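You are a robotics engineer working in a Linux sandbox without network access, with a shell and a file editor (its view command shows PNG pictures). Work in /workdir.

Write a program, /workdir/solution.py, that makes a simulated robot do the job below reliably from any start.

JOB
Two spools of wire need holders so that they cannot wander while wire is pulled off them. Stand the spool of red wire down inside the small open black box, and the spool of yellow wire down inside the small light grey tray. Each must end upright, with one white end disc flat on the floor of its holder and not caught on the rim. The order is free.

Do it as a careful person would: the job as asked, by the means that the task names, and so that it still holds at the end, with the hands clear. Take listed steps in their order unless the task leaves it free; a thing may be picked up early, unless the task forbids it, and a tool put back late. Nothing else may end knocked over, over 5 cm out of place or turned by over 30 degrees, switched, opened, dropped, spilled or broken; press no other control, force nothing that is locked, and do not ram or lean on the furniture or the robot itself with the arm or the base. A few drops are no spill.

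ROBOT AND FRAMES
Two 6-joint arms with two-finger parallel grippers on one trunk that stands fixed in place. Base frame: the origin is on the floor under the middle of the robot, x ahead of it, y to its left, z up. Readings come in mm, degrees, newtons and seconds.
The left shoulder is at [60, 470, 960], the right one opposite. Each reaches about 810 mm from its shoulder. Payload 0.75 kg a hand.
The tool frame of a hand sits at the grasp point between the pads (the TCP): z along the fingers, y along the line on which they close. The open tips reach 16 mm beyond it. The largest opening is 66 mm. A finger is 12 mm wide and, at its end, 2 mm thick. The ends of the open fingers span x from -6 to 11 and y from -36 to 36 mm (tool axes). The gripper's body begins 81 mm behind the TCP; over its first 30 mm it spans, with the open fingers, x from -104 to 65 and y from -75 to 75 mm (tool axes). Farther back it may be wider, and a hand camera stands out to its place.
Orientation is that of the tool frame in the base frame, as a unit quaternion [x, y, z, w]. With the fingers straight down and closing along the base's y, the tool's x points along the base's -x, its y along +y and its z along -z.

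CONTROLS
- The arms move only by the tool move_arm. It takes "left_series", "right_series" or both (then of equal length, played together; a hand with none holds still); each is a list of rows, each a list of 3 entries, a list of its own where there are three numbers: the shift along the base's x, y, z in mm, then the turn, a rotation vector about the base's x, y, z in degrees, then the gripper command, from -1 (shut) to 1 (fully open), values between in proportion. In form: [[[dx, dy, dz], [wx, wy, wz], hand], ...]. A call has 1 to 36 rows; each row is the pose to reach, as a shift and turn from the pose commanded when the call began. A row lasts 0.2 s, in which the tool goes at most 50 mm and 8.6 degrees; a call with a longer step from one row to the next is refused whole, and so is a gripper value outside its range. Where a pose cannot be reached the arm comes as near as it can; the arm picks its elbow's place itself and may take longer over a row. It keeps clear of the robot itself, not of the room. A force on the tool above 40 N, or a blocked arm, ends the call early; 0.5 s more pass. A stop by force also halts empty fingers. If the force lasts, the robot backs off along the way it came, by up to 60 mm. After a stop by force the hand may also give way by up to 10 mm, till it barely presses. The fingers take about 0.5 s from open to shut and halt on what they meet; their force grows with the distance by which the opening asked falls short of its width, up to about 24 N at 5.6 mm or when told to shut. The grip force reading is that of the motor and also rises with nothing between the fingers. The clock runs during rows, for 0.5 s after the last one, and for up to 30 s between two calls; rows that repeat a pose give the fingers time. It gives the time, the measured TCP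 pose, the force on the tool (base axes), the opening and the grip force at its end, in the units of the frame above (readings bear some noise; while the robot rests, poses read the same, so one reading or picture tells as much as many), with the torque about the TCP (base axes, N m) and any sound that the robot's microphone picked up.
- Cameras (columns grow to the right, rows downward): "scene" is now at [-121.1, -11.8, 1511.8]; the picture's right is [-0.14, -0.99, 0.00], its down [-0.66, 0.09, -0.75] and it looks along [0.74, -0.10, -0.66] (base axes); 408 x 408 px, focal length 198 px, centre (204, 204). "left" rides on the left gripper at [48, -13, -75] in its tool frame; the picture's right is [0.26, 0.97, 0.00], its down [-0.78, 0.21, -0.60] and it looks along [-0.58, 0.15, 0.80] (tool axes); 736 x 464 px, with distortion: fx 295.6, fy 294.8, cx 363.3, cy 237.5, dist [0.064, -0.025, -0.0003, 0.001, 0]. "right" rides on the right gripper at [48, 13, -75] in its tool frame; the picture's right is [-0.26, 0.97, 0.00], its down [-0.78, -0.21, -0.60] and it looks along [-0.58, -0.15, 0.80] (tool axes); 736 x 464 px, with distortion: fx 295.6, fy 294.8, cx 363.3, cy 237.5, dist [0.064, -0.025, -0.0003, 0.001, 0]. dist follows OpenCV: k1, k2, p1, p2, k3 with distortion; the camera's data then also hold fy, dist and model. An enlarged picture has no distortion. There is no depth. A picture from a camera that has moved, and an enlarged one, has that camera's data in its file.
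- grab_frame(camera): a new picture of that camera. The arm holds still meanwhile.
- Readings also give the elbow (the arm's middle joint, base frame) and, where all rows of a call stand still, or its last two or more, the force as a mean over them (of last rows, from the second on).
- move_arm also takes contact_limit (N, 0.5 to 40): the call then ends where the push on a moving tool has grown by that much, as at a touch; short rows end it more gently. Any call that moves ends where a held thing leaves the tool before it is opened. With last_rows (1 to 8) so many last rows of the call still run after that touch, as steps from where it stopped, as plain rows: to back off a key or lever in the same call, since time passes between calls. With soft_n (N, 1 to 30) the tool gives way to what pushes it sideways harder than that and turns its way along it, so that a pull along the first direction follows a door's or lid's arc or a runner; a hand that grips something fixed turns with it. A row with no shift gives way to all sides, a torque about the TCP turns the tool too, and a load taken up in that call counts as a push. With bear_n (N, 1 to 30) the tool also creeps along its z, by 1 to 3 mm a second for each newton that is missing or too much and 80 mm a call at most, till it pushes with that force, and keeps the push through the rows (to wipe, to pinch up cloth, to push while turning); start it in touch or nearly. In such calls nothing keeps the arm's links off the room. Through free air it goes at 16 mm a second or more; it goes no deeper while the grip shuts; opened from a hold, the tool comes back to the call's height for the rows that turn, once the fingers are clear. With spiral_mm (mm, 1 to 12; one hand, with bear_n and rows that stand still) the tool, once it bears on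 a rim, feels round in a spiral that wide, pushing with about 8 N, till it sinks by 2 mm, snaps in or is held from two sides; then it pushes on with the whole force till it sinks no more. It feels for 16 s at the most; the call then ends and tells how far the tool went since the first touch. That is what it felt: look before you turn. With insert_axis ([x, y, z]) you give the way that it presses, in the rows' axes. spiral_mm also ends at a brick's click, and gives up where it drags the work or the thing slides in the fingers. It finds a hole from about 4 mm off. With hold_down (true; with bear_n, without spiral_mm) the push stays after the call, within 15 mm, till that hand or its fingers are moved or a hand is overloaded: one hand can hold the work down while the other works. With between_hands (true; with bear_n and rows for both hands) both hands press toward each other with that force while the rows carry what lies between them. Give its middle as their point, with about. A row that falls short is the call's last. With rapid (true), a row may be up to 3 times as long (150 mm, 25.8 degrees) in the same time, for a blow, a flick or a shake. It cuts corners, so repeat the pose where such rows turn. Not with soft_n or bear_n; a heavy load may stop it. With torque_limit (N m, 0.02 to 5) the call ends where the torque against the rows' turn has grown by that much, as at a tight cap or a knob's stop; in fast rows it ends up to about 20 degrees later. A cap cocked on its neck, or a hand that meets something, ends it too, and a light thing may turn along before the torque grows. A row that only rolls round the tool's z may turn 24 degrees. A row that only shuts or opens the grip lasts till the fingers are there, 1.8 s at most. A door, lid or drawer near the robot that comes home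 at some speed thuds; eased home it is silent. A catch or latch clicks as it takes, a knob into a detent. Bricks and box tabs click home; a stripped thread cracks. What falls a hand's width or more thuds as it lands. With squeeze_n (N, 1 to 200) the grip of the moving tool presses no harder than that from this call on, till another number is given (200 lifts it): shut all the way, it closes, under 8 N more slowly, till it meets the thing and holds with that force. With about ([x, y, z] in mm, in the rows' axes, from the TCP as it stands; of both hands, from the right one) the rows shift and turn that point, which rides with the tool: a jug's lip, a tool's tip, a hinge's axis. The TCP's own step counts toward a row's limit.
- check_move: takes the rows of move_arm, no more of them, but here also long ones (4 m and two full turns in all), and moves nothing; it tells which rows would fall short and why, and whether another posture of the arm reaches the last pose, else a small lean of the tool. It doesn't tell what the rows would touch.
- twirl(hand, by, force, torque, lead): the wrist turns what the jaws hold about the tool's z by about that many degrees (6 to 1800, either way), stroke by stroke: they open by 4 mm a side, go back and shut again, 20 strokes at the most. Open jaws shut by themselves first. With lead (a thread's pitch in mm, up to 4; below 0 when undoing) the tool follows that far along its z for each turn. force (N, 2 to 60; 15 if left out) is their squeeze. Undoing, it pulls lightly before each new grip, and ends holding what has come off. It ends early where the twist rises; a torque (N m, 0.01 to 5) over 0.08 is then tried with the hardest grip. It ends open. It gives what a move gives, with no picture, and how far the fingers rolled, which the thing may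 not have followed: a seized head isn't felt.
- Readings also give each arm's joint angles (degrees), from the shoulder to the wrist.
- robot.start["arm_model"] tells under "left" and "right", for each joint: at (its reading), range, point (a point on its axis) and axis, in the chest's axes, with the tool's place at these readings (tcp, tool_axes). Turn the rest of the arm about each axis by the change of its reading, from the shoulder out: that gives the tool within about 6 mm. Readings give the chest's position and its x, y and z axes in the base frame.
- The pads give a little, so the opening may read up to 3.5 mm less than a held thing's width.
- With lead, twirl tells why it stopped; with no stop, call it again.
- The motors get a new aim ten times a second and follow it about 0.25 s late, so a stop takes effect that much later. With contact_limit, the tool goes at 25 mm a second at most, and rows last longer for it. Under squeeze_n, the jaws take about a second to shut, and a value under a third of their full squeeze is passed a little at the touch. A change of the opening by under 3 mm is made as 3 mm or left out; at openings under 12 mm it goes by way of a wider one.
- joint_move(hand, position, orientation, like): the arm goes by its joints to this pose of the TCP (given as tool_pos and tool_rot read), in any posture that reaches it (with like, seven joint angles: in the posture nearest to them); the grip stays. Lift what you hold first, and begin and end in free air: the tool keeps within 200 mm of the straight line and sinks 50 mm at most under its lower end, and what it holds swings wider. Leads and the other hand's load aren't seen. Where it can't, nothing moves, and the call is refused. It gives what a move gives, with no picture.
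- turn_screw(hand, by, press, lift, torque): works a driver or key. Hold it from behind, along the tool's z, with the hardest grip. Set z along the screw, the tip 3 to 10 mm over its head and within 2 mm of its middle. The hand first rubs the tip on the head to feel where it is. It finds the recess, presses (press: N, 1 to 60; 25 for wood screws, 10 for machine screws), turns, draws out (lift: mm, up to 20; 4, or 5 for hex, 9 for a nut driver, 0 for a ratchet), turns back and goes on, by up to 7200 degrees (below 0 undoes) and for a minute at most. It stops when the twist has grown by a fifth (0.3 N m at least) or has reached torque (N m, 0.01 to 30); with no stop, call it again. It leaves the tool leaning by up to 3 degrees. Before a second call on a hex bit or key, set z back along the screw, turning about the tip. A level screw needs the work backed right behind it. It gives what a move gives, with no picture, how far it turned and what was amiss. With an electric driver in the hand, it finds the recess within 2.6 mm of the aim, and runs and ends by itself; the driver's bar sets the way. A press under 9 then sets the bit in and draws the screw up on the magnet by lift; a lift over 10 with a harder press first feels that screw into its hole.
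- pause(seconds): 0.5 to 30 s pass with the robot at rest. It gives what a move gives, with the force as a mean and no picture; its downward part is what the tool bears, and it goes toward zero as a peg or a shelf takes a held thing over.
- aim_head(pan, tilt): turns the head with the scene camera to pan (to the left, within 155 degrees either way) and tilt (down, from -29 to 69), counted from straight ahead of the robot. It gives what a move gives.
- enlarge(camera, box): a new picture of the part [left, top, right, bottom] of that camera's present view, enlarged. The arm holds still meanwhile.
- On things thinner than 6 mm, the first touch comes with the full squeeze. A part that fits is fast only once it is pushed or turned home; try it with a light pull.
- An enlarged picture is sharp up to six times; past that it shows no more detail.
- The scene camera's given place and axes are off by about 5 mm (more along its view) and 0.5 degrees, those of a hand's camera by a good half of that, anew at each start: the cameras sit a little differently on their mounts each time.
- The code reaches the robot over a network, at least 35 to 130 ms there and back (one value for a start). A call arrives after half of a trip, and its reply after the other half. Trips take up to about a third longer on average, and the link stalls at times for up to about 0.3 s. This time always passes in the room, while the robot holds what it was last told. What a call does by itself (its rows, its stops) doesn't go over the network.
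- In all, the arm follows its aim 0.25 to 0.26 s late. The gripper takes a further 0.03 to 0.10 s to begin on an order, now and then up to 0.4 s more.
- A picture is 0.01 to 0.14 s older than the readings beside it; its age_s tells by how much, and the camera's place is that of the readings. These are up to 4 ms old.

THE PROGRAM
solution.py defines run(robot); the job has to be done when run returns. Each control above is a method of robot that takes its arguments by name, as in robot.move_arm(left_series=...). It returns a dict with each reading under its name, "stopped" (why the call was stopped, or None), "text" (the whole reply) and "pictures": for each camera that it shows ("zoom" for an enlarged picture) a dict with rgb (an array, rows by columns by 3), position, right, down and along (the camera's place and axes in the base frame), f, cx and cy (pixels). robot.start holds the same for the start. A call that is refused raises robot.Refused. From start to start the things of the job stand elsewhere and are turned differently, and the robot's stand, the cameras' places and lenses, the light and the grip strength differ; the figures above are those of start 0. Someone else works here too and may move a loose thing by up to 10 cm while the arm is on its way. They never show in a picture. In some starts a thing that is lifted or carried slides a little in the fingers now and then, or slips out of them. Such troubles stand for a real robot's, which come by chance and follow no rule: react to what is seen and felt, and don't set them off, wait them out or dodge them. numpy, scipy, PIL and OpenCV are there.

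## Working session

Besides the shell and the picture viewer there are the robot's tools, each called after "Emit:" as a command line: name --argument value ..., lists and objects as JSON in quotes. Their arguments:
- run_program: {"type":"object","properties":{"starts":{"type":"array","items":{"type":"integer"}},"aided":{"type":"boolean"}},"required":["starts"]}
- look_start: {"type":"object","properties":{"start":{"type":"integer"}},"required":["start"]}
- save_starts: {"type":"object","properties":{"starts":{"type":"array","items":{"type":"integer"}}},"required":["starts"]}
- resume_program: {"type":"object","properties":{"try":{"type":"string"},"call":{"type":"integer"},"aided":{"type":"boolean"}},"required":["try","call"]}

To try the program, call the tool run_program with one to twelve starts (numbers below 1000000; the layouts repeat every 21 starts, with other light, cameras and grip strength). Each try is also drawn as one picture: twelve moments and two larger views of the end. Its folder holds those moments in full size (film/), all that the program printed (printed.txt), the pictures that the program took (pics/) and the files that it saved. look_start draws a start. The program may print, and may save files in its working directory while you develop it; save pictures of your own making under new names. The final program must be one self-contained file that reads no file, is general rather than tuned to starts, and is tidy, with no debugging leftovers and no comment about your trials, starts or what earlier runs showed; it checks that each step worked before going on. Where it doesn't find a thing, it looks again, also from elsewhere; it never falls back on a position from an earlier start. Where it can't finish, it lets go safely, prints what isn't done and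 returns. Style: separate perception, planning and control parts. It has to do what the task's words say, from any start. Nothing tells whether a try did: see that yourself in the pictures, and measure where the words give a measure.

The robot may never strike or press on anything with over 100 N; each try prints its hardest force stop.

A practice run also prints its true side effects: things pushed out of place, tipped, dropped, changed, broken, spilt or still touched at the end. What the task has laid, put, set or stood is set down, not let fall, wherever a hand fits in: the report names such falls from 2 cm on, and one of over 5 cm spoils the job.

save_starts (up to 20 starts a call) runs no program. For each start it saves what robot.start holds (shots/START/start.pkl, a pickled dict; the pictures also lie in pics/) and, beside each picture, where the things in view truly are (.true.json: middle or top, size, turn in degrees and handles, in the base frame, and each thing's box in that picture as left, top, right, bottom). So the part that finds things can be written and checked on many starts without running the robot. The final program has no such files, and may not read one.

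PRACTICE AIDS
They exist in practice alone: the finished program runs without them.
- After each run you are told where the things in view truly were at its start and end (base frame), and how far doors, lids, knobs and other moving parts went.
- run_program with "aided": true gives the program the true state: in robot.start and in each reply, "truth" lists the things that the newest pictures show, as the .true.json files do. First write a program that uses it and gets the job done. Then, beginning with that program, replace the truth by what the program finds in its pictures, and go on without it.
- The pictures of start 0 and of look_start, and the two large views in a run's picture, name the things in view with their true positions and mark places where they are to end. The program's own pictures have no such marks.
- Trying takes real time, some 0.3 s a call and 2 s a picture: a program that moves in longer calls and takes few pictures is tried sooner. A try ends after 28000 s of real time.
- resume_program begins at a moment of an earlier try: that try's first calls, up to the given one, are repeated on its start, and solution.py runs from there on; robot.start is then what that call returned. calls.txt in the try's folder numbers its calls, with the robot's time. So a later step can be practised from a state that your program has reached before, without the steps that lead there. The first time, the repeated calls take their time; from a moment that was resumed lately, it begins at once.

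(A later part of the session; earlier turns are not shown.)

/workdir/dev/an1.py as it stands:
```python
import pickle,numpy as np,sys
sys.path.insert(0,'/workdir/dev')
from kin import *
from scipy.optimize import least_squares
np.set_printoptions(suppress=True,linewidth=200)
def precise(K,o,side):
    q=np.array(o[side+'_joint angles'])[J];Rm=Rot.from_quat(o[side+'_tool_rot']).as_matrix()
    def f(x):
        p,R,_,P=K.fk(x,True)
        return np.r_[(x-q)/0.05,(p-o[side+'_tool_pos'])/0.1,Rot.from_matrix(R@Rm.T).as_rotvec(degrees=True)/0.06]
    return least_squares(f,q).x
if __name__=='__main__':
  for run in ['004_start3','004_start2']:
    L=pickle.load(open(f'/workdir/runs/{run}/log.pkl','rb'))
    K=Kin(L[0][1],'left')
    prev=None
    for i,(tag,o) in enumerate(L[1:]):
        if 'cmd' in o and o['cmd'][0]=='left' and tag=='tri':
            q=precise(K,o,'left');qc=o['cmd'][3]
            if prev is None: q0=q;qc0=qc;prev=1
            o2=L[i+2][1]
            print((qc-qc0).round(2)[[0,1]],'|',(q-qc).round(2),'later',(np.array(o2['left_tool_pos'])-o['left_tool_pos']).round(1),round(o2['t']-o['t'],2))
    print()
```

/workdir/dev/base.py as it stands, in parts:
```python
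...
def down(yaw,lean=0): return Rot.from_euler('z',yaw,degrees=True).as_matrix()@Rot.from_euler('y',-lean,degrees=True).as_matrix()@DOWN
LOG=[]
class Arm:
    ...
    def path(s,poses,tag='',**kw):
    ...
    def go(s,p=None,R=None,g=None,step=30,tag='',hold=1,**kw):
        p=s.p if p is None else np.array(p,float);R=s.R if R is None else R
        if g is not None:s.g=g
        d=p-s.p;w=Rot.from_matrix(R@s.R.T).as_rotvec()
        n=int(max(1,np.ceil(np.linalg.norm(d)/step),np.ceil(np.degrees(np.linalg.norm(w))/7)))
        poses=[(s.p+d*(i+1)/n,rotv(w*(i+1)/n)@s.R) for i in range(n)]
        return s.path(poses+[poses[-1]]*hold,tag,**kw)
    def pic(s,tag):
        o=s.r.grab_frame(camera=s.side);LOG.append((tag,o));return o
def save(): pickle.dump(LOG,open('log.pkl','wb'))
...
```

```bash
cd /workdir; python3 - <<'E'
import re
s=open('dev/an1.py').read()
s=s.replace("'later',(np.array(o2['left_tool_pos'])-o['left_tool_pos']).round(1),round(o2['t']-o['t'],2))","'later',(o2['pictures']['left']['position']-(np.array(o['left_tool_pos'])+Rot.from_quat(o['left_tool_rot']).as_matrix()@[48,-13,-75])).round(1))")
s=s.replace("    print()","    print(o2.keys(),o2['text'])")
open('dev/an1.py','w').write(s)
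E
python3 dev/an1.py; python3 - <<'E'
import cv2,numpy as np,glob
f=sorted(glob.glob('/workdir/runs/004_start3/pics/*left.png'));g=sorted(glob.glob('/workdir/runs/004_start2/pics/*left.png'))
cv2.imwrite('/workdir/pics/m.png',np.vstack([np.hstack([cv2.imread(x[1]),cv2.imread(x[2])]) for x in (f,g)]))
E
```

```text
[0. 0.] | [ 0.33 -0.82  1.03 -0.81  0.17  0.48] later [-1.1 -0.3 -0. ]
[0.17 0.25] | [ 0.18 -0.83  1.25 -0.95  0.05  0.63] later [-0.9 -0.2  0.4]
[0.33 0.5 ] | [ 0.19 -0.72  1.41 -1.06  0.13  0.49] later [-0.8 -0.2  0.5]
[0.5  0.75] | [ 0.07 -0.72  1.28 -0.82  0.25  0.26] later [-1.1 -0.6 -0. ]
[0.67 1.  ] | [ 0.12 -0.66  1.09 -1.    0.48  0.58] later [-1.1 -0.1 -0.1]
[0.83 1.25] | [ 0.02 -0.6   0.97 -0.72  0.43  0.35] later [-1.3 -0.3 -0.1]
[0.67 1.  ] | [ 0.2  -0.33  0.65 -0.62  0.18  0.69] later [-1.1 -0.1  0.1]
[0.5  0.75] | [ 0.37 -0.06  0.48 -0.59 -0.06  0.5 ] later [-1.4 -0.1 -0.3]
[0.33 0.5 ] | [ 0.45  0.16  0.63 -0.61 -0.33  0.77] later [-0.8 -0.4 -0.1]
[0.17 0.25] | [ 0.5   0.46  0.45 -0.46 -0.52  0.91] later [-1.1 -0.1 -0.1]
[ 0. -0.] | [ 0.55  0.67  0.26 -0.7  -0.28  0.75] later [-1.1 -0.  -0. ]
[-0.17 -0.25] | [ 0.42  0.91  0.8  -0.46 -0.48  0.71] later [-1.  -0.6  0.1]
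[-0.33 -0.5 ] | [ 0.43  1.14  0.62 -0.61  0.13  0.48] later [-1.4 -0.3  0. ]
[-0.5  -0.75] | [ 0.42  1.35  0.75 -0.37 -0.11  0.54] later [-0.7  0.2  0.3]
[-0.67 -1.  ] | [ 0.48  1.29  0.89 -0.79 -0.4   0.72] later [-1.  -0.1  0. ]
[-0.83 -1.25] | [ 0.51  1.42  0.64 -0.86 -0.29  0.81] later [-1.   0.1  0.1]
[-1.  -1.5] | [ 0.44  1.5   0.56 -0.8  -0.35  0.87] later [-0.9 -0.4  0.1]
[-1.17 -1.75] | [ 0.57  1.33  0.87 -0.82 -0.39  0.73] later [-1.3 -0.2 -0.1]
[-1.  -1.5] | [ 0.39  0.99  1.22 -1.02 -0.15  0.47] later [-1.1 -0.2 -0.1]
[-0.83 -1.25] | [ 0.23  0.73  1.04 -0.9   0.09  0.52] later [-1.1 -0.3  0.1]
[-0.67 -1.  ] | [ 0.06  0.48  1.15 -0.83  0.15  0.26] later [-0.9 -0.5  0.1]
[-0.5  -0.75] | [ 0.02  0.21  1.27 -0.76 -0.1   0.03] later [-1.1 -0.3 -0. ]
[-0.33 -0.5 ] | [ 0.13 -0.05  1.51 -1.   -0.14  0.61] later [-0.9 -0.1  0.1]
[-0.17 -0.25] | [ 0.16 -0.29  1.34 -0.9   0.1   0.42] later [-1.3 -0.2 -0. ]
[-0. -0.] | [ 0.15 -0.55  1.51 -0.91  0.04  0.3 ] later [-1.  -0.3  0.2]
[0.17 0.25] | [ 0.18 -0.8   1.62 -0.93 -0.3   0.62] later [-1.1 -0.2 -0.2]
[0.33 0.5 ] | [ 0.25 -0.69  1.4  -1.1  -0.15  0.58] later [-1.2 -0.2  0.3]
dict_keys(['stopped', 'text', 'taken', 'truth', 'pictures']) taken
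[0. 0.] | [-0.26 -0.58  0.96  0.31 -0.13 -0.27] later [-0.  -0.6 -0. ]
[0.17 0.25] | [-0.42 -0.71  1.01  0.5  -0.57 -0.51] later [-0.4 -0.3 -0.2]
[0.33 0.5 ] | [-0.33 -0.59  0.98  0.24 -0.21 -0.58] later [ 0.2 -0.5 -0.1]
[0.5  0.75] | [-0.25 -0.5   0.86  0.25 -0.03 -0.64] later [-0.2 -0.1 -0.2]
[0.67 1.  ] | [-0.36 -0.7   1.31  0.45 -0.65 -0.42] later [-0.1 -0.5 -0.2]
[0.83 1.25] | [-0.37 -0.63  1.21  0.29 -0.37 -0.61] later [-0.  -0.2 -0.1]
[0.67 1.  ] | [-0.21 -0.38  1.22  0.55 -0.65 -0.37] later [-0.4 -0.4 -0.2]
[0.5  0.75] | [-0.04 -0.12  1.11  0.54 -0.86 -0.08] later [-0.4 -0.2 -0.3]
[0.33 0.5 ] | [-0.01  0.12  1.32  0.55 -0.68 -0.31] later [-0.3 -0.6  0.1]
[0.17 0.25] | [-0.05  0.38  1.08  0.57 -0.8  -0.14] later [-0.2 -0.3 -0. ]
[ 0. -0.] | [-0.06  0.64  1.65  0.6  -0.89 -0.1 ] later [-0.3 -0.1 -0.1]
[-0.17 -0.25] | [-0.05  0.86  1.36  0.88 -1.11 -0.04] later [-0.3 -0.5 -0.4]
[-0.33 -0.5 ] | [-0.07  1.09  0.87  0.72 -0.28 -0.37] later [ 0.1 -0.2 -0.1]
[-0.5  -0.75] | [-0.09  1.31  0.91  0.79 -0.58 -0.2 ] later [-0.3 -0.1  0.1]
[-0.67 -1.  ] | [-0.08  1.54  0.73  0.83 -0.75 -0.1 ] later [-0.1 -0.4  0.2]
[-0.83 -1.25] | [-0.01  1.74  0.48  0.58 -0.26 -0.23] later [-0.4 -0.4 -0. ]
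[-1.  -1.5] | [-0.06  1.63  0.59  0.82 -0.48 -0.19] later [-0.1 -0.5 -0.1]
[-1.17 -1.75] | [-0.11  1.6   0.64  0.89 -0.71 -0.13] later [-0.3  0.  -0.2]
[-1.  -1.5] | [-0.28  1.3   0.92  0.63 -0.42 -0.38] later [-0.3  0.  -0.3]
[-0.83 -1.25] | [-0.44  1.04  1.15  0.37 -0.17 -0.62] later [-0.4 -0.2 -0. ]
[-0.67 -1.  ] | [-0.44  0.78  1.33  0.57 -0.14 -0.78] later [-0.6 -0.1 -0.1]
[-0.5  -0.75] | [-0.43  0.49  1.5   0.69 -0.28 -0.5 ] later [-0.1 -0.3  0.1]
[-0.33 -0.5 ] | [-0.4   0.24  1.36  0.42 -0.13 -0.56] later [-0.2 -0.4  0.4]
[-0.17 -0.25] | [-0.43 -0.04  1.26  0.56 -0.13 -0.61] later [-0.2 -0.3 -0.4]
[-0. -0.] | [-0.39 -0.29  1.44  0.59 -0.61 -0.36] later [-0.3 -0.4 -0.4]
[0.17 0.25] | [-0.3  -0.48  1.37  0.37 -0.41 -0.33] later [-0.4 -0.2  0.2]
[0.33 0.5 ] | [-0.24 -0.72  1.53  0.34 -0.43 -0.45] later [-0.1 -0.1 -0.2]
dict_keys(['stopped', 'text', 'taken', 'truth', 'pictures']) taken
```

View /workdir/pics/m.png

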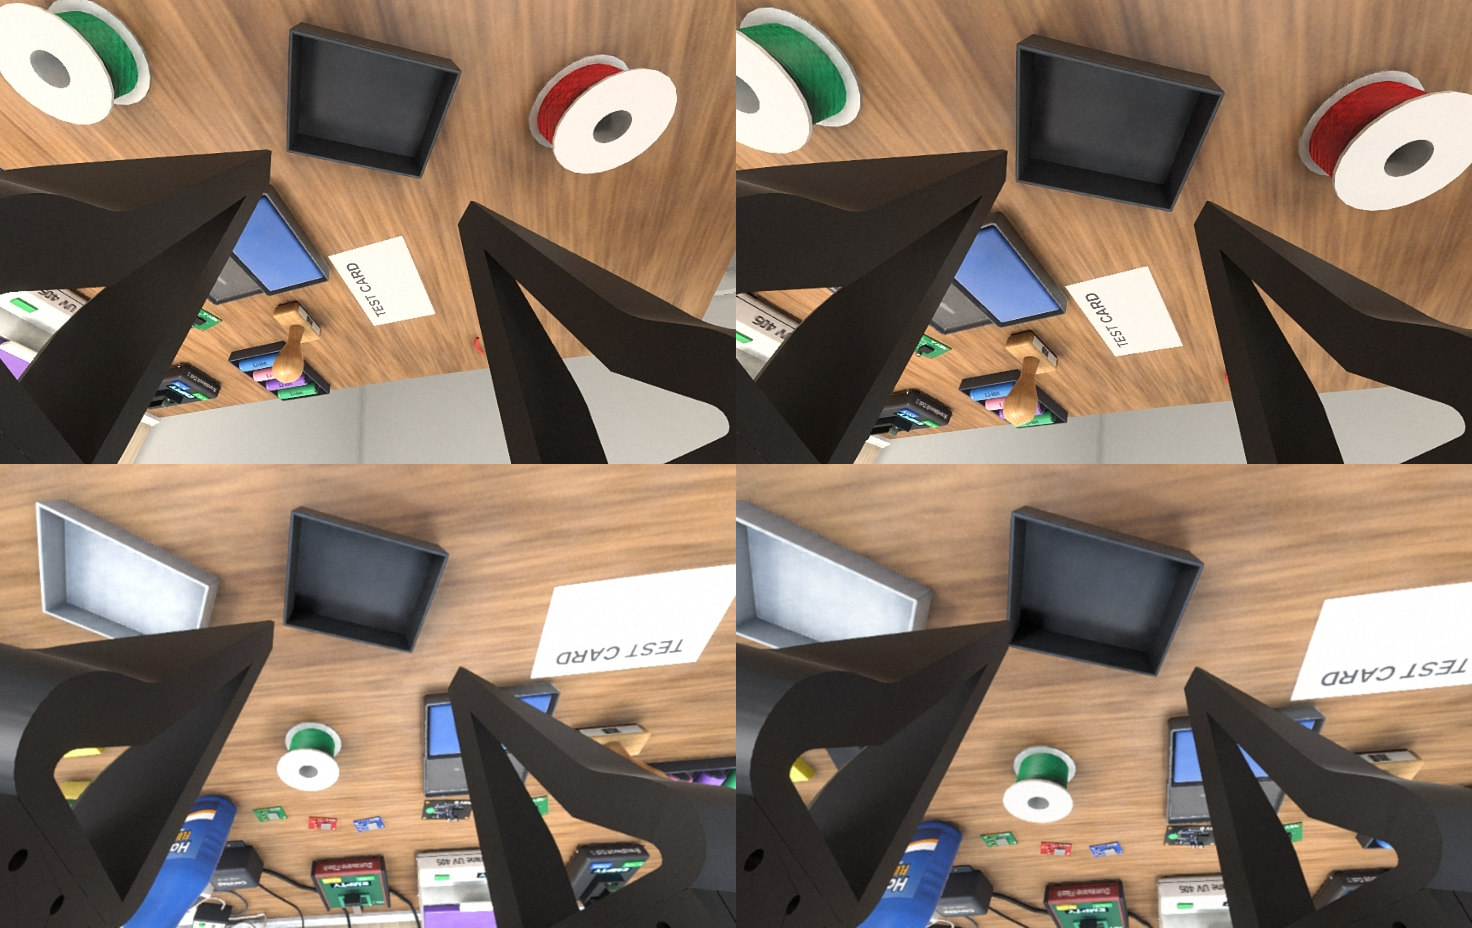

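```bash
cd /workdir; cat > solution.py <<'E'
import sys
sys.path.insert(0,'/workdir/dev')
from base import *
def pix(pic,p):
    d=np.array(p)-pic['position'];z=d@pic['along']
    return np.array([pic['cx']+pic['f']*(d@pic['right'])/z,pic['cy']+pic['f']*(d@pic['down'])/z]),z
def run(robot):
    T={t['name']:t for t in robot.start['truth'] if 'centre' in t}
    LOG.append(('start',robot.start))
    L=Arm(robot,'left');Rr=Arm(robot,'right')
    robot.aim_head(pan=0,tilt=52)
    Rr.go([250,-380,1020],tag='R aside');L.go([250,380,1020],tag='L aside')
    o=robot.grab_frame(camera='scene');LOG.append(('scene',o));pic=o['pictures']['scene']
    for t in o['truth']:
        if 'centre' in t:T[t['name']]=t
    u,z=pix(pic,[450,0,760]);h=pic['f']*430/z
    o=robot.enlarge(camera='scene',box=[u[0]-h,u[1]-h,u[0]+h,u[1]+h]);LOG.append(('survey',o))
    for arm,sp,ho,sh in((L,'red wire spool','antistatic box',[60,470]),(Rr,'yellow wire spool','offcut tray',[60,-470])):
        for name in (sp,ho):
            c=np.array(T[name]['centre']);u,z=pix(pic,c);h=pic['f']*110/z
            o=robot.enlarge(camera='scene',box=[u[0]-h,u[1]-h,u[0]+h,u[1]+h]);LOG.append(('zoom '+name,o))
    for arm,sp,ho,sh in((L,'red wire spool','antistatic box',[60,470]),(Rr,'yellow wire spool','offcut tray',[60,-470])):
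        for name in (sp,ho):
            c=np.array(T[name]['centre']);d=c[:2]-sh;r=np.linalg.norm(d);az=np.degrees(np.arctan2(d[1],d[0]))
            lean=float(np.clip((r-550)/3.2,0,30))
            for z in (900,850):
                arm.go([c[0],c[1],z],down(az,lean),tag=name);arm.pic('hand '+name)
            arm.go([c[0],c[1],900],tag='up')
        arm.go([250,np.sign(sh[1])*380,1020],down(0),tag='aside')
    for g in (0.7,0,-1):
        L.go(g=g,hold=3);L.pic('gap')
    save()
E
```

```text
(no output)
```

Emit:
run_program --starts '[0,1,5,6,7,8]' --aided true

```text
start 0: the program ran to its end; ended at 43 s after 37 calls; force stops 0; side effects: none; picture: runs/005_start0/film.png
truly, at the start (base frame, mm): red wire spool middle [426.0, 179.0, 779.0], turned 85.0 degrees; antistatic box top [568.0, 145.0, 762.0], turned -142.0 degrees; yellow wire spool middle [510.0, 23.0, 779.0], turned 119.0 degrees; offcut tray top [528.0, -206.0, 762.0], turned -178.0 degrees; antistatic box middle [568.0, 145.0, 775.0], turned -142.0 degrees; offcut tray middle [528.0, -206.0, 770.0], turned -178.0 degrees
truly, at the end (base frame, mm): red wire spool middle [426.0, 179.0, 779.0], turned 85.0 degrees; antistatic box top [568.0, 145.0, 762.0], turned -142.0 degrees; yellow wire spool middle [574.0, 45.0, 779.0], turned 119.0 degrees; offcut tray top [528.0, -206.0, 762.0], turned -178.0 degrees; offcut tray middle [528.0, -206.0, 770.0], turned -178.0 degrees
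truly, parts that move: flux remover spray trigger turns from 0 (shut) to 20 (open) degrees: -0 at the start, -0 to -0 on the way, -0 at the end

start 1: the program ran to its end; ended at 39 s after 37 calls; force stops 0; side effects: none; picture: runs/005_start1/film.png
truly, at the start (base frame, mm): red wire spool middle [348.0, 184.0, 779.0], turned -88.0 degrees; antistatic box top [510.0, 219.0, 762.0], turned 27.0 degrees; yellow wire spool middle [323.0, -40.0, 779.0], turned 57.0 degrees; offcut tray top [487.0, -85.0, 762.0], turned 76.0 degrees; antistatic box middle [510.0, 219.0, 775.0], turned 27.0 degrees; offcut tray middle [487.0, -85.0, 770.0], turned 76.0 degrees; index card middle [575.0, 335.0, 760.0], turned -90.0 degrees; antistatic brush middle [620.0, -65.0, 773.0], turned -15.0 degrees; cable offcut middle [443.0, 480.0, 762.0], turned -90.0 degrees; antistatic box lid middle [610.0, -180.0, 764.0], turned -90.0 degrees; ink pad middle [690.0, 235.0, 768.0], turned -90.0 degrees; flux remover spray trigger middle [745.0, -46.0, 940.0], turned to -0.0 degrees (shut 0.0, open 20.0); green wire spool middle [665.0, 70.0, 779.0], turned -90.0 degrees; rubber stamp middle [690.0, 350.0, 799.0], turned -90.0 degrees; flux remover spray middle [755.0, -75.0, 872.0], turned -70.0 degrees
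truly, at the end (base frame, mm): red wire spool middle [348.0, 184.0, 779.0], turned -88.0 degrees; antistatic box top [510.0, 219.0, 762.0], turned 27.0 degrees; yellow wire spool middle [323.0, -40.0, 779.0], turned 57.0 degrees; offcut tray top [487.0, -85.0, 762.0], turned 76.0 degrees; antistatic box middle [510.0, 219.0, 775.0], turned 27.0 degrees; index card middle [575.0, 335.0, 760.0], turned -90.0 degrees
truly, parts that move: flux remover spray trigger turns from 0 (shut) to 20 (open) degrees: -0 at the start, -0 to -0 on the way, -0 at the end

start 5: the program ran to its end; ended at 39 s after 37 calls; force stops 0; side effects: none; picture: runs/005_start5/film.png
truly, at the start (base frame, mm): red wire spool middle [351.0, 152.0, 779.0], turned -90.0 degrees; antistatic box top [529.0, 136.0, 762.0], turned 167.0 degrees; yellow wire spool middle [307.0, -149.0, 779.0], turned 137.0 degrees; offcut tray top [490.0, -142.0, 762.0], turned -176.0 degrees; offcut tray middle [490.0, -142.0, 770.0], turned -176.0 degrees; antistatic box middle [529.0, 136.0, 775.0], turned 167.0 degrees; antistatic brush middle [620.0, -115.0, 773.0], turned -15.0 degrees; antistatic box lid middle [610.0, -230.0, 764.0], turned -90.0 degrees; index card middle [575.0, 285.0, 760.0], turned -90.0 degrees; green wire spool middle [665.0, 20.0, 779.0], turned -90.0 degrees; cable offcut middle [443.0, 430.0, 762.0], turned -90.0 degrees; flux remover spray trigger middle [744.0, -96.0, 940.0], turned to -0.0 degrees (shut 0.0, open 20.0); ink pad middle [690.0, 185.0, 768.0], turned -90.0 degrees
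truly, at the end (base frame, mm): red wire spool middle [351.0, 152.0, 779.0], turned -90.0 degrees; antistatic box top [529.0, 136.0, 762.0], turned 167.0 degrees; yellow wire spool middle [307.0, -149.0, 779.0], turned 137.0 degrees; offcut tray top [490.0, -142.0, 762.0], turned -176.0 degrees; offcut tray middle [490.0, -142.0, 770.0], turned -176.0 degrees; index card middle [575.0, 285.0, 760.0], turned -90.0 degrees; antistatic box middle [529.0, 136.0, 775.0], turned 167.0 degrees
truly, parts that move: flux remover spray trigger turns from 0 (shut) to 20 (open) degrees: -0 at the start, -0 to -0 on the way, -0 at the end

start 6: the program ran to its end; ended at 38 s after 37 calls; force stops 0; side effects: none; picture: runs/005_start6/film.png
truly, at the start (base frame, mm): red wire spool middle [334.0, 41.0, 779.0], turned 4.0 degrees; antistatic box top [429.0, 115.0, 762.0], turned 68.0 degrees; yellow wire spool middle [252.0, -48.0, 779.0], turned 149.0 degrees; offcut tray top [376.0, -198.0, 762.0], turned 75.0 degrees; offcut tray middle [376.0, -198.0, 770.0], turned 75.0 degrees; antistatic box lid middle [560.0, -230.0, 764.0], turned -90.0 degrees; antistatic box middle [429.0, 115.0, 775.0], turned 68.0 degrees; antistatic brush middle [570.0, -115.0, 773.0], turned -15.0 degrees; sponge middle [685.0, -235.0, 776.0]; flux remover spray middle [705.0, -125.0, 872.0], turned -70.0 degrees; index card middle [525.0, 285.0, 760.0], turned -90.0 degrees; green wire spool middle [615.0, 20.0, 779.0], turned -90.0 degrees; ink pad middle [640.0, 185.0, 768.0], turned -90.0 degrees; cable offcut middle [393.0, 430.0, 762.0], turned -90.0 degrees; cable offcut middle [423.0, 430.0, 762.0], turned -90.0 degrees; cable offcut middle [453.0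, 430.0, 762.0], turned -90.0 degrees
truly, at the end (base frame, mm): red wire spool middle [402.0, 7.0, 779.0], turned 5.0 degrees; antistatic box top [429.0, 115.0, 762.0], turned 68.0 degrees; yellow wire spool middle [252.0, -48.0, 779.0], turned 149.0 degrees; offcut tray top [376.0, -198.0, 762.0], turned 75.0 degrees; offcut tray middle [376.0, -198.0, 770.0], turned 75.0 degrees; index card middle [525.0, 285.0, 760.0], turned -90.0 degrees; antistatic box middle [429.0, 115.0, 775.0], turned 68.0 degrees; antistatic box lid middle [560.0, -230.0, 764.0], turned -90.0 degrees

start 7: the program ran to its end; ended at 41 s after 37 calls; force stops 0; side effects: none; picture: runs/005_start7/film.png
truly, at the start (base frame, mm): red wire spool middle [456.0, 232.0, 779.0], turned 87.0 degrees; antistatic box top [391.0, 114.0, 762.0], turned -156.0 degrees; yellow wire spool middle [333.0, -61.0, 779.0], turned -81.0 degrees; offcut tray top [482.0, -92.0, 762.0], turned 41.0 degrees; antistatic box middle [391.0, 114.0, 775.0], turned -156.0 degrees; offcut tray middle [482.0, -92.0, 770.0], turned 41.0 degrees; antistatic brush middle [620.0, -65.0, 773.0], turned -15.0 degrees; index card middle [575.0, 335.0, 760.0], turned -90.0 degrees; antistatic box lid middle [610.0, -180.0, 764.0], turned -90.0 degrees
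truly, at the end (base frame, mm): red wire spool middle [447.0, 306.0, 779.0], turned 89.0 degrees; antistatic box top [391.0, 114.0, 762.0], turned -156.0 degrees; yellow wire spool middle [333.0, -61.0, 779.0], turned -81.0 degrees; offcut tray top [482.0, -92.0, 762.0], turned 41.0 degrees; antistatic box middle [391.0, 114.0, 775.0], turned -156.0 degrees; index card middle [575.0, 335.0, 760.0], turned -90.0 degrees; offcut tray middle [482.0, -92.0, 770.0], turned 41.0 degrees
truly, parts that move: flux remover spray trigger turns from 0 (shut) to 20 (open) degrees: -0 at the start, -0 to -0 on the way, -0 at the end

start 8: the program ran to its end; ended at 40 s after 37 calls; force stops 0; side effects: none; picture: runs/005_start8/film.png
truly, at the start (base frame, mm): red wire spool middle [392.0, 75.0, 779.0], turned 107.0 degrees; antistatic box top [543.0, 173.0, 762.0], turned -1.0 degrees; yellow wire spool middle [388.0, -79.0, 779.0], turned -140.0 degrees; offcut tray top [504.0, -32.0, 762.0], turned 79.0 degrees; antistatic box middle [543.0, 173.0, 775.0], turned -1.0 degrees; offcut tray middle [504.0, -32.0, 770.0], turned 79.0 degrees; index card middle [575.0, 335.0, 760.0], turned -90.0 degrees; cable offcut middle [443.0, 480.0, 762.0], turned -90.0 degrees; cable offcut middle [473.0, 480.0, 762.0], turned -90.0 degrees; ink pad middle [690.0, 235.0, 768.0], turned -90.0 degrees; antistatic box lid middle [610.0, -180.0, 764.0], turned -90.0 degrees; antistatic brush middle [620.0, -65.0, 773.0], turned -15.0 degrees; rubber stamp middle [690.0, 350.0, 799.0], turned -90.0 degrees; green wire spool middle [665.0, 70.0, 779.0], turned -90.0 degrees; flux remover spray trigger middle [745.0, -46.0, 940.0], turned to -0.0 degrees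 (shut 0.0, open 20.0)
truly, at the end (base frame, mm): red wire spool middle [392.0, 75.0, 779.0], turned 107.0 degrees; antistatic box top [543.0, 173.0, 762.0], turned -1.0 degrees; yellow wire spool middle [388.0, -79.0, 779.0], turned -140.0 degrees; offcut tray top [504.0, -32.0, 762.0], turned 79.0 degrees; index card middle [575.0, 335.0, 760.0], turned -90.0 degrees; antistatic box middle [543.0, 173.0, 775.0], turned -1.0 degrees
truly, parts that move: flux remover spray trigger turns from 0 (shut) to 20 (open) degrees: -0 at the start, -0 to -0 on the way, -0 at the end
```

```bash
cd /workdir; cat > dev/mont.py <<'E'
import cv2,numpy as np
def mont(ims,cols,out='/workdir/pics/m.png',w=None):
    if w: ims=[cv2.resize(i,(w,int(round(i.shape[0]*w/i.shape[1]))),interpolation=cv2.INTER_AREA if w<i.shape[1] else cv2.INTER_CUBIC) for i in ims]
    H=max(i.shape[0] for i in ims);W=max(i.shape[1] for i in ims)
    rows=(len(ims)+cols-1)//cols
    m=np.zeros((rows*H,cols*W,3),np.uint8)
    for k,i in enumerate(ims): m[k//cols*H:k//cols*H+i.shape[0],k%cols*W:k%cols*W+i.shape[1]]=i
    cv2.imwrite(out,m[...,::-1])
E
python3 - <<'E'
import sys,pickle
sys.path.insert(0,'/workdir/dev')
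from mont import *
ims=[];z=[]
for s in (0,1,5,6,7,8):
    L=pickle.load(open(f'/workdir/runs/005_start{s}/log.pkl','rb'))
    z+=[o['pictures']['zoom']['rgb'] for t,o in L if t=='survey']
    h=[list(o['pictures'].values())[0]['rgb'] for t,o in L if t.startswith('hand')]
    if s in(0,6,8): ims+=h[1::2]
    if s==0: ims+=[o['pictures']['left']['rgb'] for t,o in L if t=='gap' and o['pictures']]+[h[0]]
mont(ims,4,w=480);mont(z,3,'/workdir/pics/m2.png')
E
grep -h "reach" runs/005_start*/log.txt | cut -c1-300
```

```text
(no output)
```

View /workdir/pics/m.png

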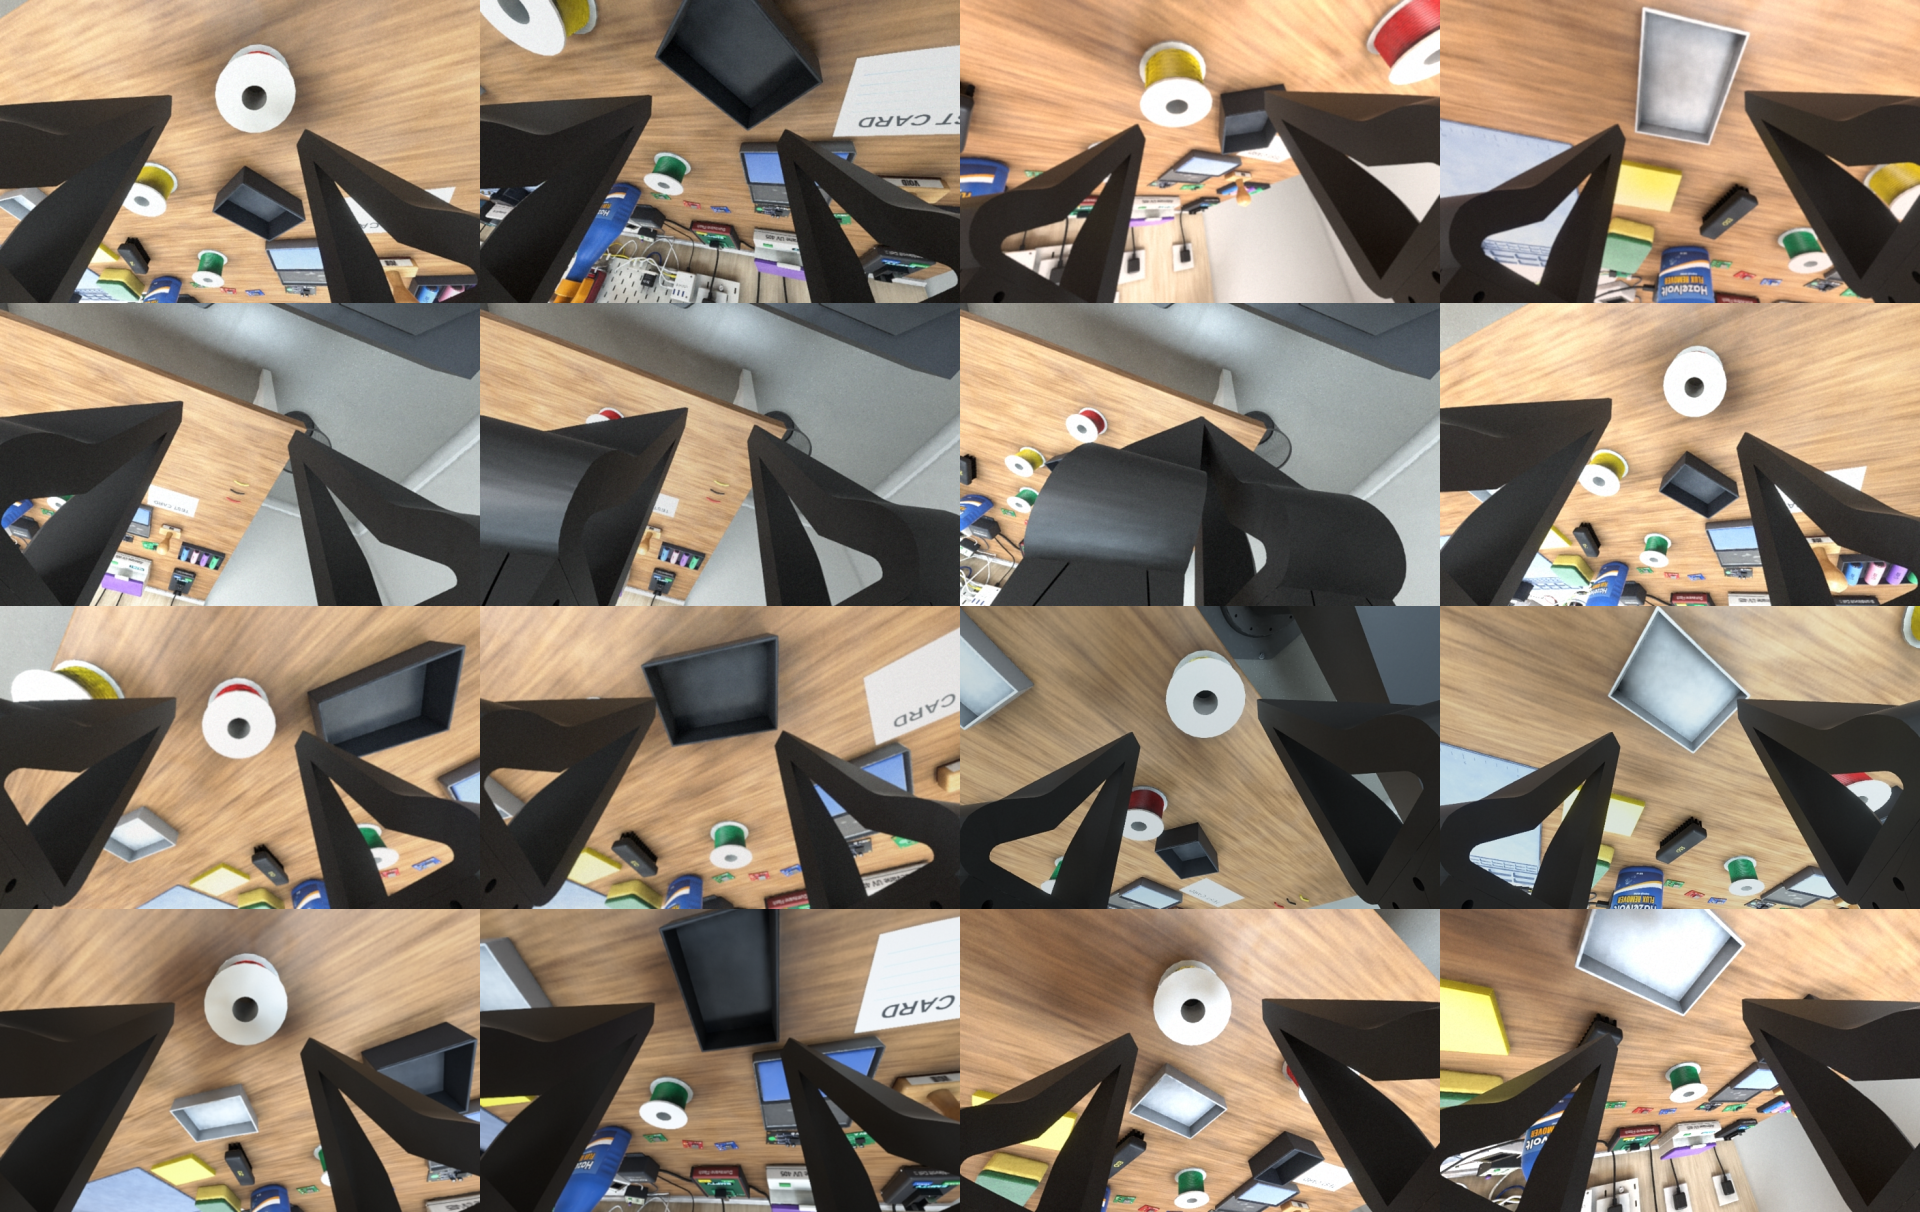

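View /workdir/pics/m2.png

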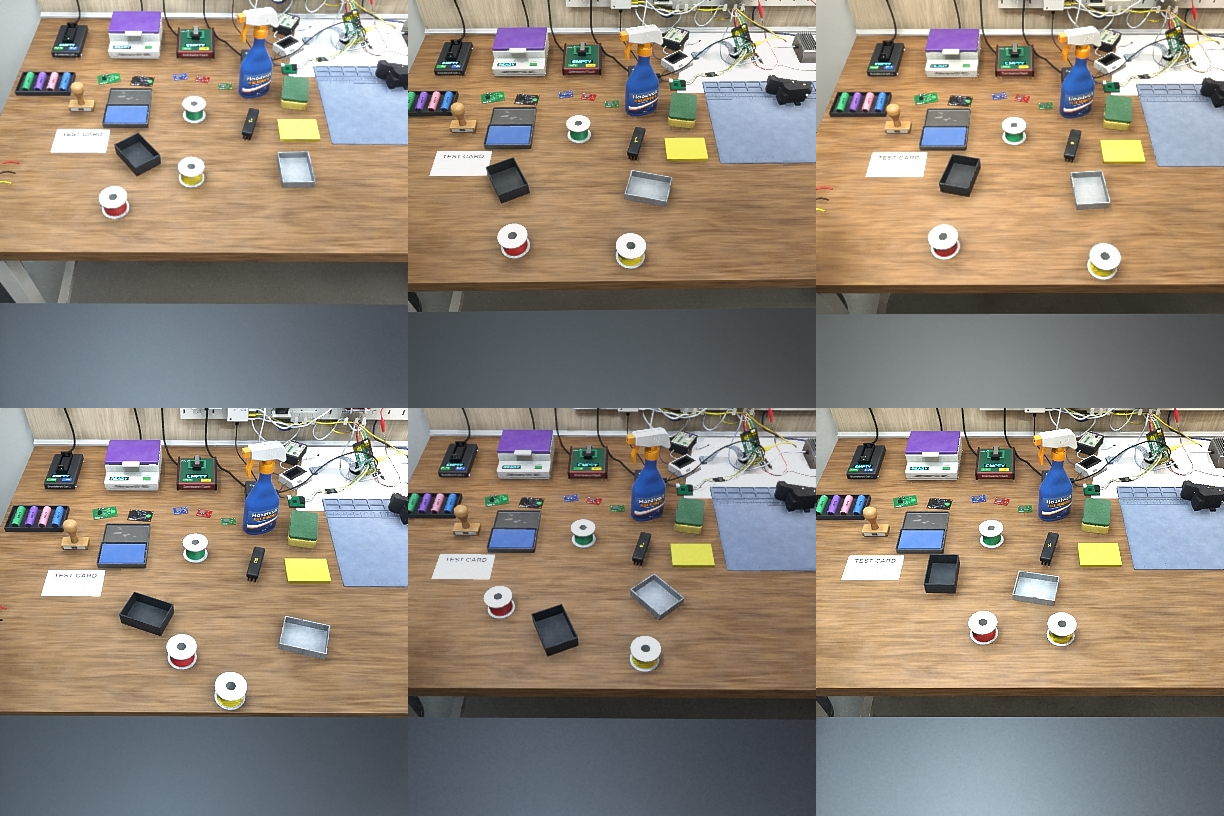

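```bash
cd /workdir; python3 - <<'E'
import sys,pickle
sys.path.insert(0,'/workdir/dev')
from mont import *
from scipy.spatial.transform import Rotation as Rot
ims=[]
for s in (0,6):
    L=pickle.load(open(f'/workdir/runs/005_start{s}/log.pkl','rb'))
    for i,(t,o) in enumerate(L):
        if t=='gap' and o['pictures'] or (t.startswith('hand yellow') and s==6):
            side=list(o['pictures'])[0];pic=o['pictures'][side];m=L[i-1][1]
            K=np.array([[pic['f'],0,pic['cx']],[0,pic['fy'],pic['cy']],[0,0,1]])
            im=cv2.undistort(pic['rgb'],K,pic['dist'])
            im=(255*(im/255.)**0.5).astype(np.uint8)
            R=Rot.from_quat(m[side+'_tool_rot']).as_matrix();p=np.array(m[side+'_tool_pos']);g=m[side+'_finger_gap']/2
            print(s,side,g*2,(R.T@(pic['position']-p)).round(2),(R.T@pic['along']).round(4))
            im=cv2.resize(im,None,fx=2,fy=2,interpolation=cv2.INTER_CUBIC)
            def pr(q):
                d=p+R@np.array(q,float)-pic['position'];z=d@pic['along']
                return (int(round(2*(pic['cx']+pic['f']*(d@pic['right'])/z))),int(round(2*(pic['cy']+pic['fy']*(d@pic['down'])/z))))
            for sg in(-1,1):
                for z in (16,6,-4,-14,-24):
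                    for x in(-6,6): cv2.circle(im,pr([x,sg*g,z]),2,(255,0,0) if x>0 else (0,255,255),-1)
                    for dy in (5,10,15,20): cv2.circle(im,pr([6,sg*(g+dy),z]),2,(0,255,0),-1)
            ims.append(im[220:700,300:1250])
mont(ims[:2]+ims[3:5],2)
E
```

```text
0 left 56.1 [ 48.07 -13.5  -74.76] [-0.5769  0.153   0.8024]
0 left 33.0 [ 48.07 -13.5  -74.76] [-0.577   0.153   0.8023]
0 left 0.0 [ 48.07 -13.5  -74.76] [-0.577   0.153   0.8023]
6 right 66.0 [ 47.04  12.61 -74.72] [-0.5789 -0.1524  0.8011]
6 right 66.0 [ 47.11  12.51 -74.58] [-0.5793 -0.154   0.8004]
6 left 55.9 [ 48.25 -13.14 -74.88] [-0.5779  0.1541  0.8014]
6 left 32.9 [ 48.25 -13.24 -74.78] [-0.5778  0.1542  0.8015]
6 left 0.0 [ 48.25 -13.24 -74.88] [-0.5778  0.1542  0.8015]
```

View /workdir/pics/m.png

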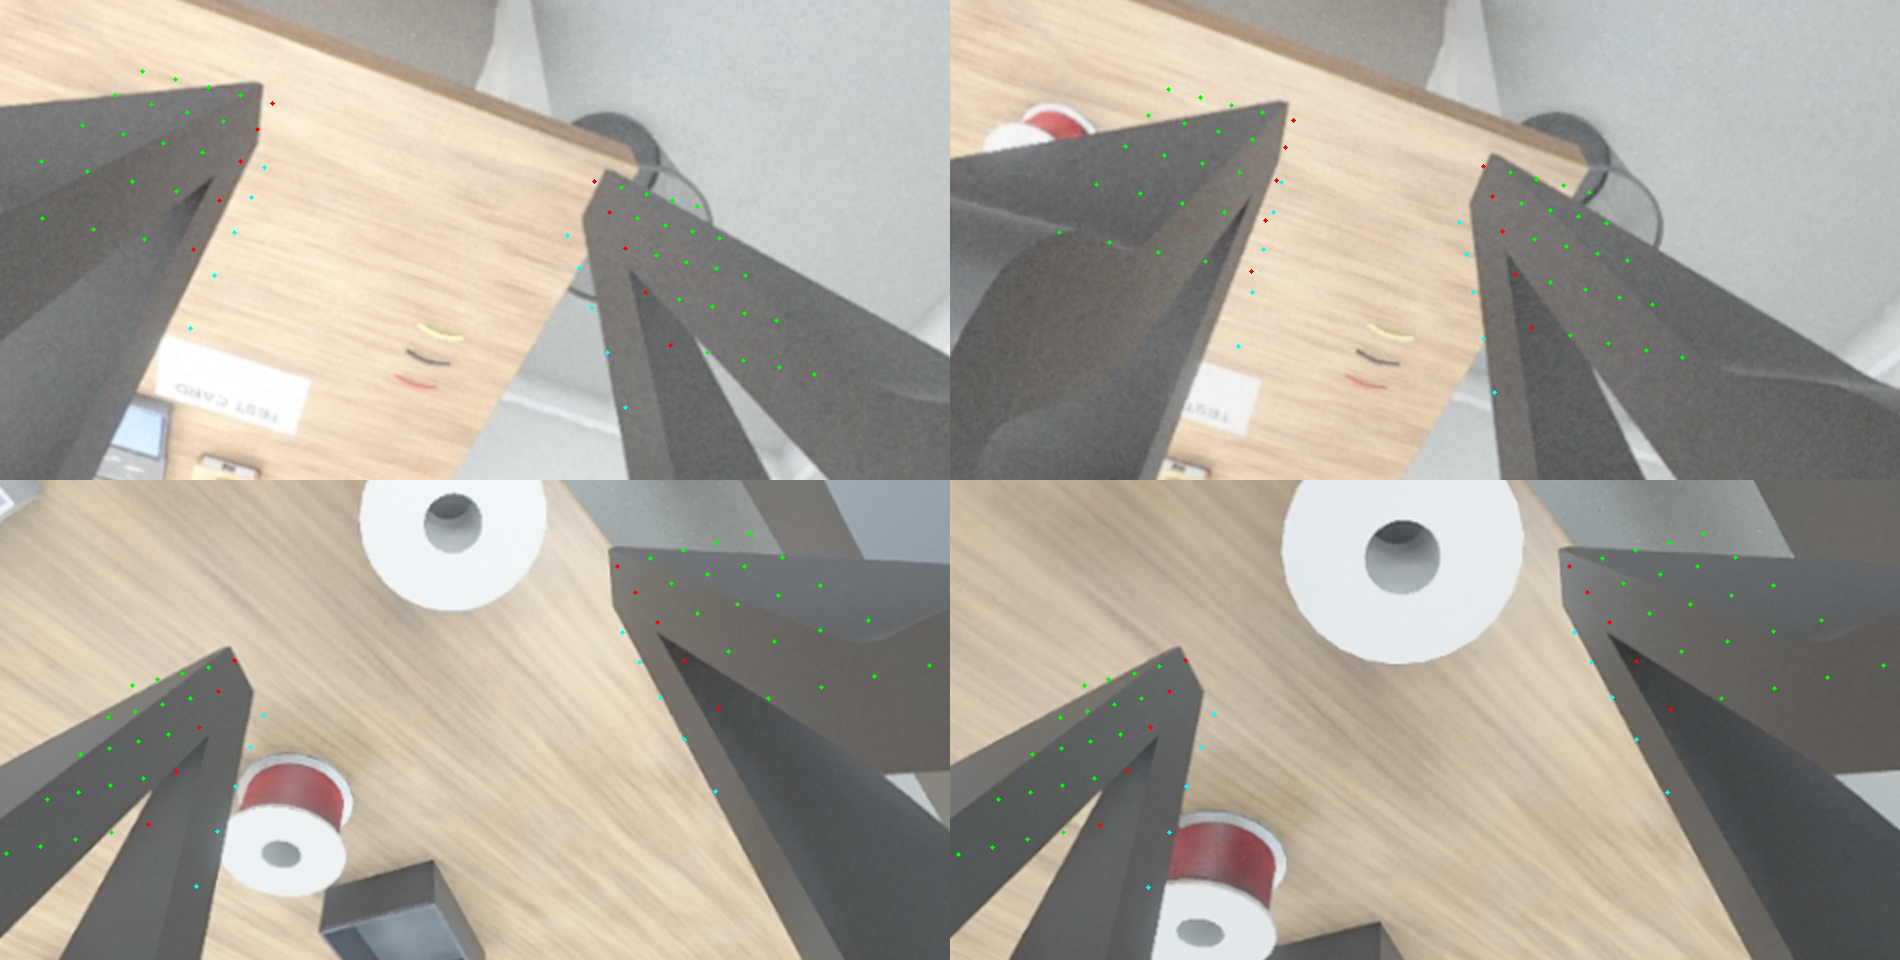

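```bash
cd /workdir; cat > solution.py <<'E'
import sys
sys.path.insert(0,'/workdir/dev')
from base import *
def pix(pic,p):
    d=np.array(p)-pic['position'];z=d@pic['along']
    return np.array([pic['cx']+pic['f']*(d@pic['right'])/z,pic['cy']+pic['f']*(d@pic['down'])/z]),z
def run(robot):
    LOG.append(('start',robot.start))
    L=Arm(robot,'left');Rr=Arm(robot,'right')
    Rr.go([350,-200,1000],tag='R')
    Rr.go([350,-100,950],down(90,53),tag='R')
    for yaw in (0,-90):
        L.go([350,200,960],down(yaw),g=0.7,tag='L')
        o=Rr.pic('wide');pic=o['pictures']['right']
        u,z=pix(pic,[350,200,1010]);h=pic['f']*110/z
        o=robot.enlarge(camera='right',box=[u[0]-1.586*h,u[1]-h,u[0]+1.586*h,u[1]+h]);LOG.append(('zoom',o))
    save()
E
```

```text
(no output)
```

Emit:
run_program --starts '[0]'

```text
start 0: the program ran to its end; ended at 12 s after 8 calls; force stops 0; side effects: none; picture: runs/006_start0/film.png
truly, at the start (base frame, mm): red wire spool middle [426.0, 179.0, 779.0], turned 85.0 degrees; antistatic box top [568.0, 145.0, 762.0], turned -142.0 degrees; yellow wire spool middle [510.0, 23.0, 779.0], turned 119.0 degrees; offcut tray top [528.0, -206.0, 762.0], turned -178.0 degrees; antistatic box middle [568.0, 145.0, 775.0], turned -142.0 degrees; offcut tray middle [528.0, -206.0, 770.0], turned -178.0 degrees
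truly, at the end (base frame, mm): red wire spool middle [426.0, 179.0, 779.0], turned 85.0 degrees; antistatic box top [568.0, 145.0, 762.0], turned -142.0 degrees; yellow wire spool middle [510.0, 23.0, 779.0], turned 119.0 degrees; offcut tray top [528.0, -206.0, 762.0], turned -178.0 degrees; offcut tray middle [528.0, -206.0, 770.0], turned -178.0 degrees; antistatic box middle [568.0, 145.0, 775.0], turned -142.0 degrees; index card middle [625.0, 285.0, 760.0], turned -90.0 degrees; antistatic brush middle [670.0, -115.0, 773.0], turned -15.0 degrees; green wire spool middle [715.0, 20.0, 779.0], turned -90.0 degrees; ink pad middle [740.0, 185.0, 768.0], turned -90.0 degrees; rubber stamp middle [740.0, 300.0, 799.0], turned -90.0 degrees
```

```bash
cd /workdir; python3 - <<'E'
import sys,pickle
sys.path.insert(0,'/workdir/dev')
from mont import *
from scipy.spatial.transform import Rotation as Rot
ims=[]
L=pickle.load(open(f'/workdir/runs/006_start0/log.pkl','rb'))
k=0
for i,(t,o) in enumerate(L):
    if t=='zoom':
        pic=o['pictures']['zoom'];m=L[i-2][1]
        R=Rot.from_quat(m['left_tool_rot']).as_matrix();p=np.array(m['left_tool_pos'])
        # rectify onto a tool plane, 4 px / mm
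        a,z=np.meshgrid(np.arange(-115,115,.25),np.arange(-150,40,.25))
        P=np.stack([a,-28+0*a,z],-1) if k==0 else np.stack([0*a,a,z],-1)
        d=P@R.T+p-pic['position'];dz=d@pic['along']
        u=(pic['cx']+pic['f']*(d@pic['right'])/dz).astype('f4');v=(pic['cy']+pic['f']*(d@pic['down'])/dz).astype('f4')
        im=cv2.remap(pic['rgb'],u,v,cv2.INTER_CUBIC);im=(255*(im/255.)**0.6).astype(np.uint8)
        for x in range(-110,111,10):
            for zz in range(-150,40,10): cv2.circle(im,((x+115)*4,(zz+150)*4),3 if x==0 or zz==0 else 1,(255,0,0),-1)
        ims.append(im);k+=1
        print(R.T@(pic['position']-p))
mont(ims,2)
E
```

```text
[  14.44343087 -391.29097003   11.64663359]
[-391.63050685  -13.19605305    1.17910574]
```

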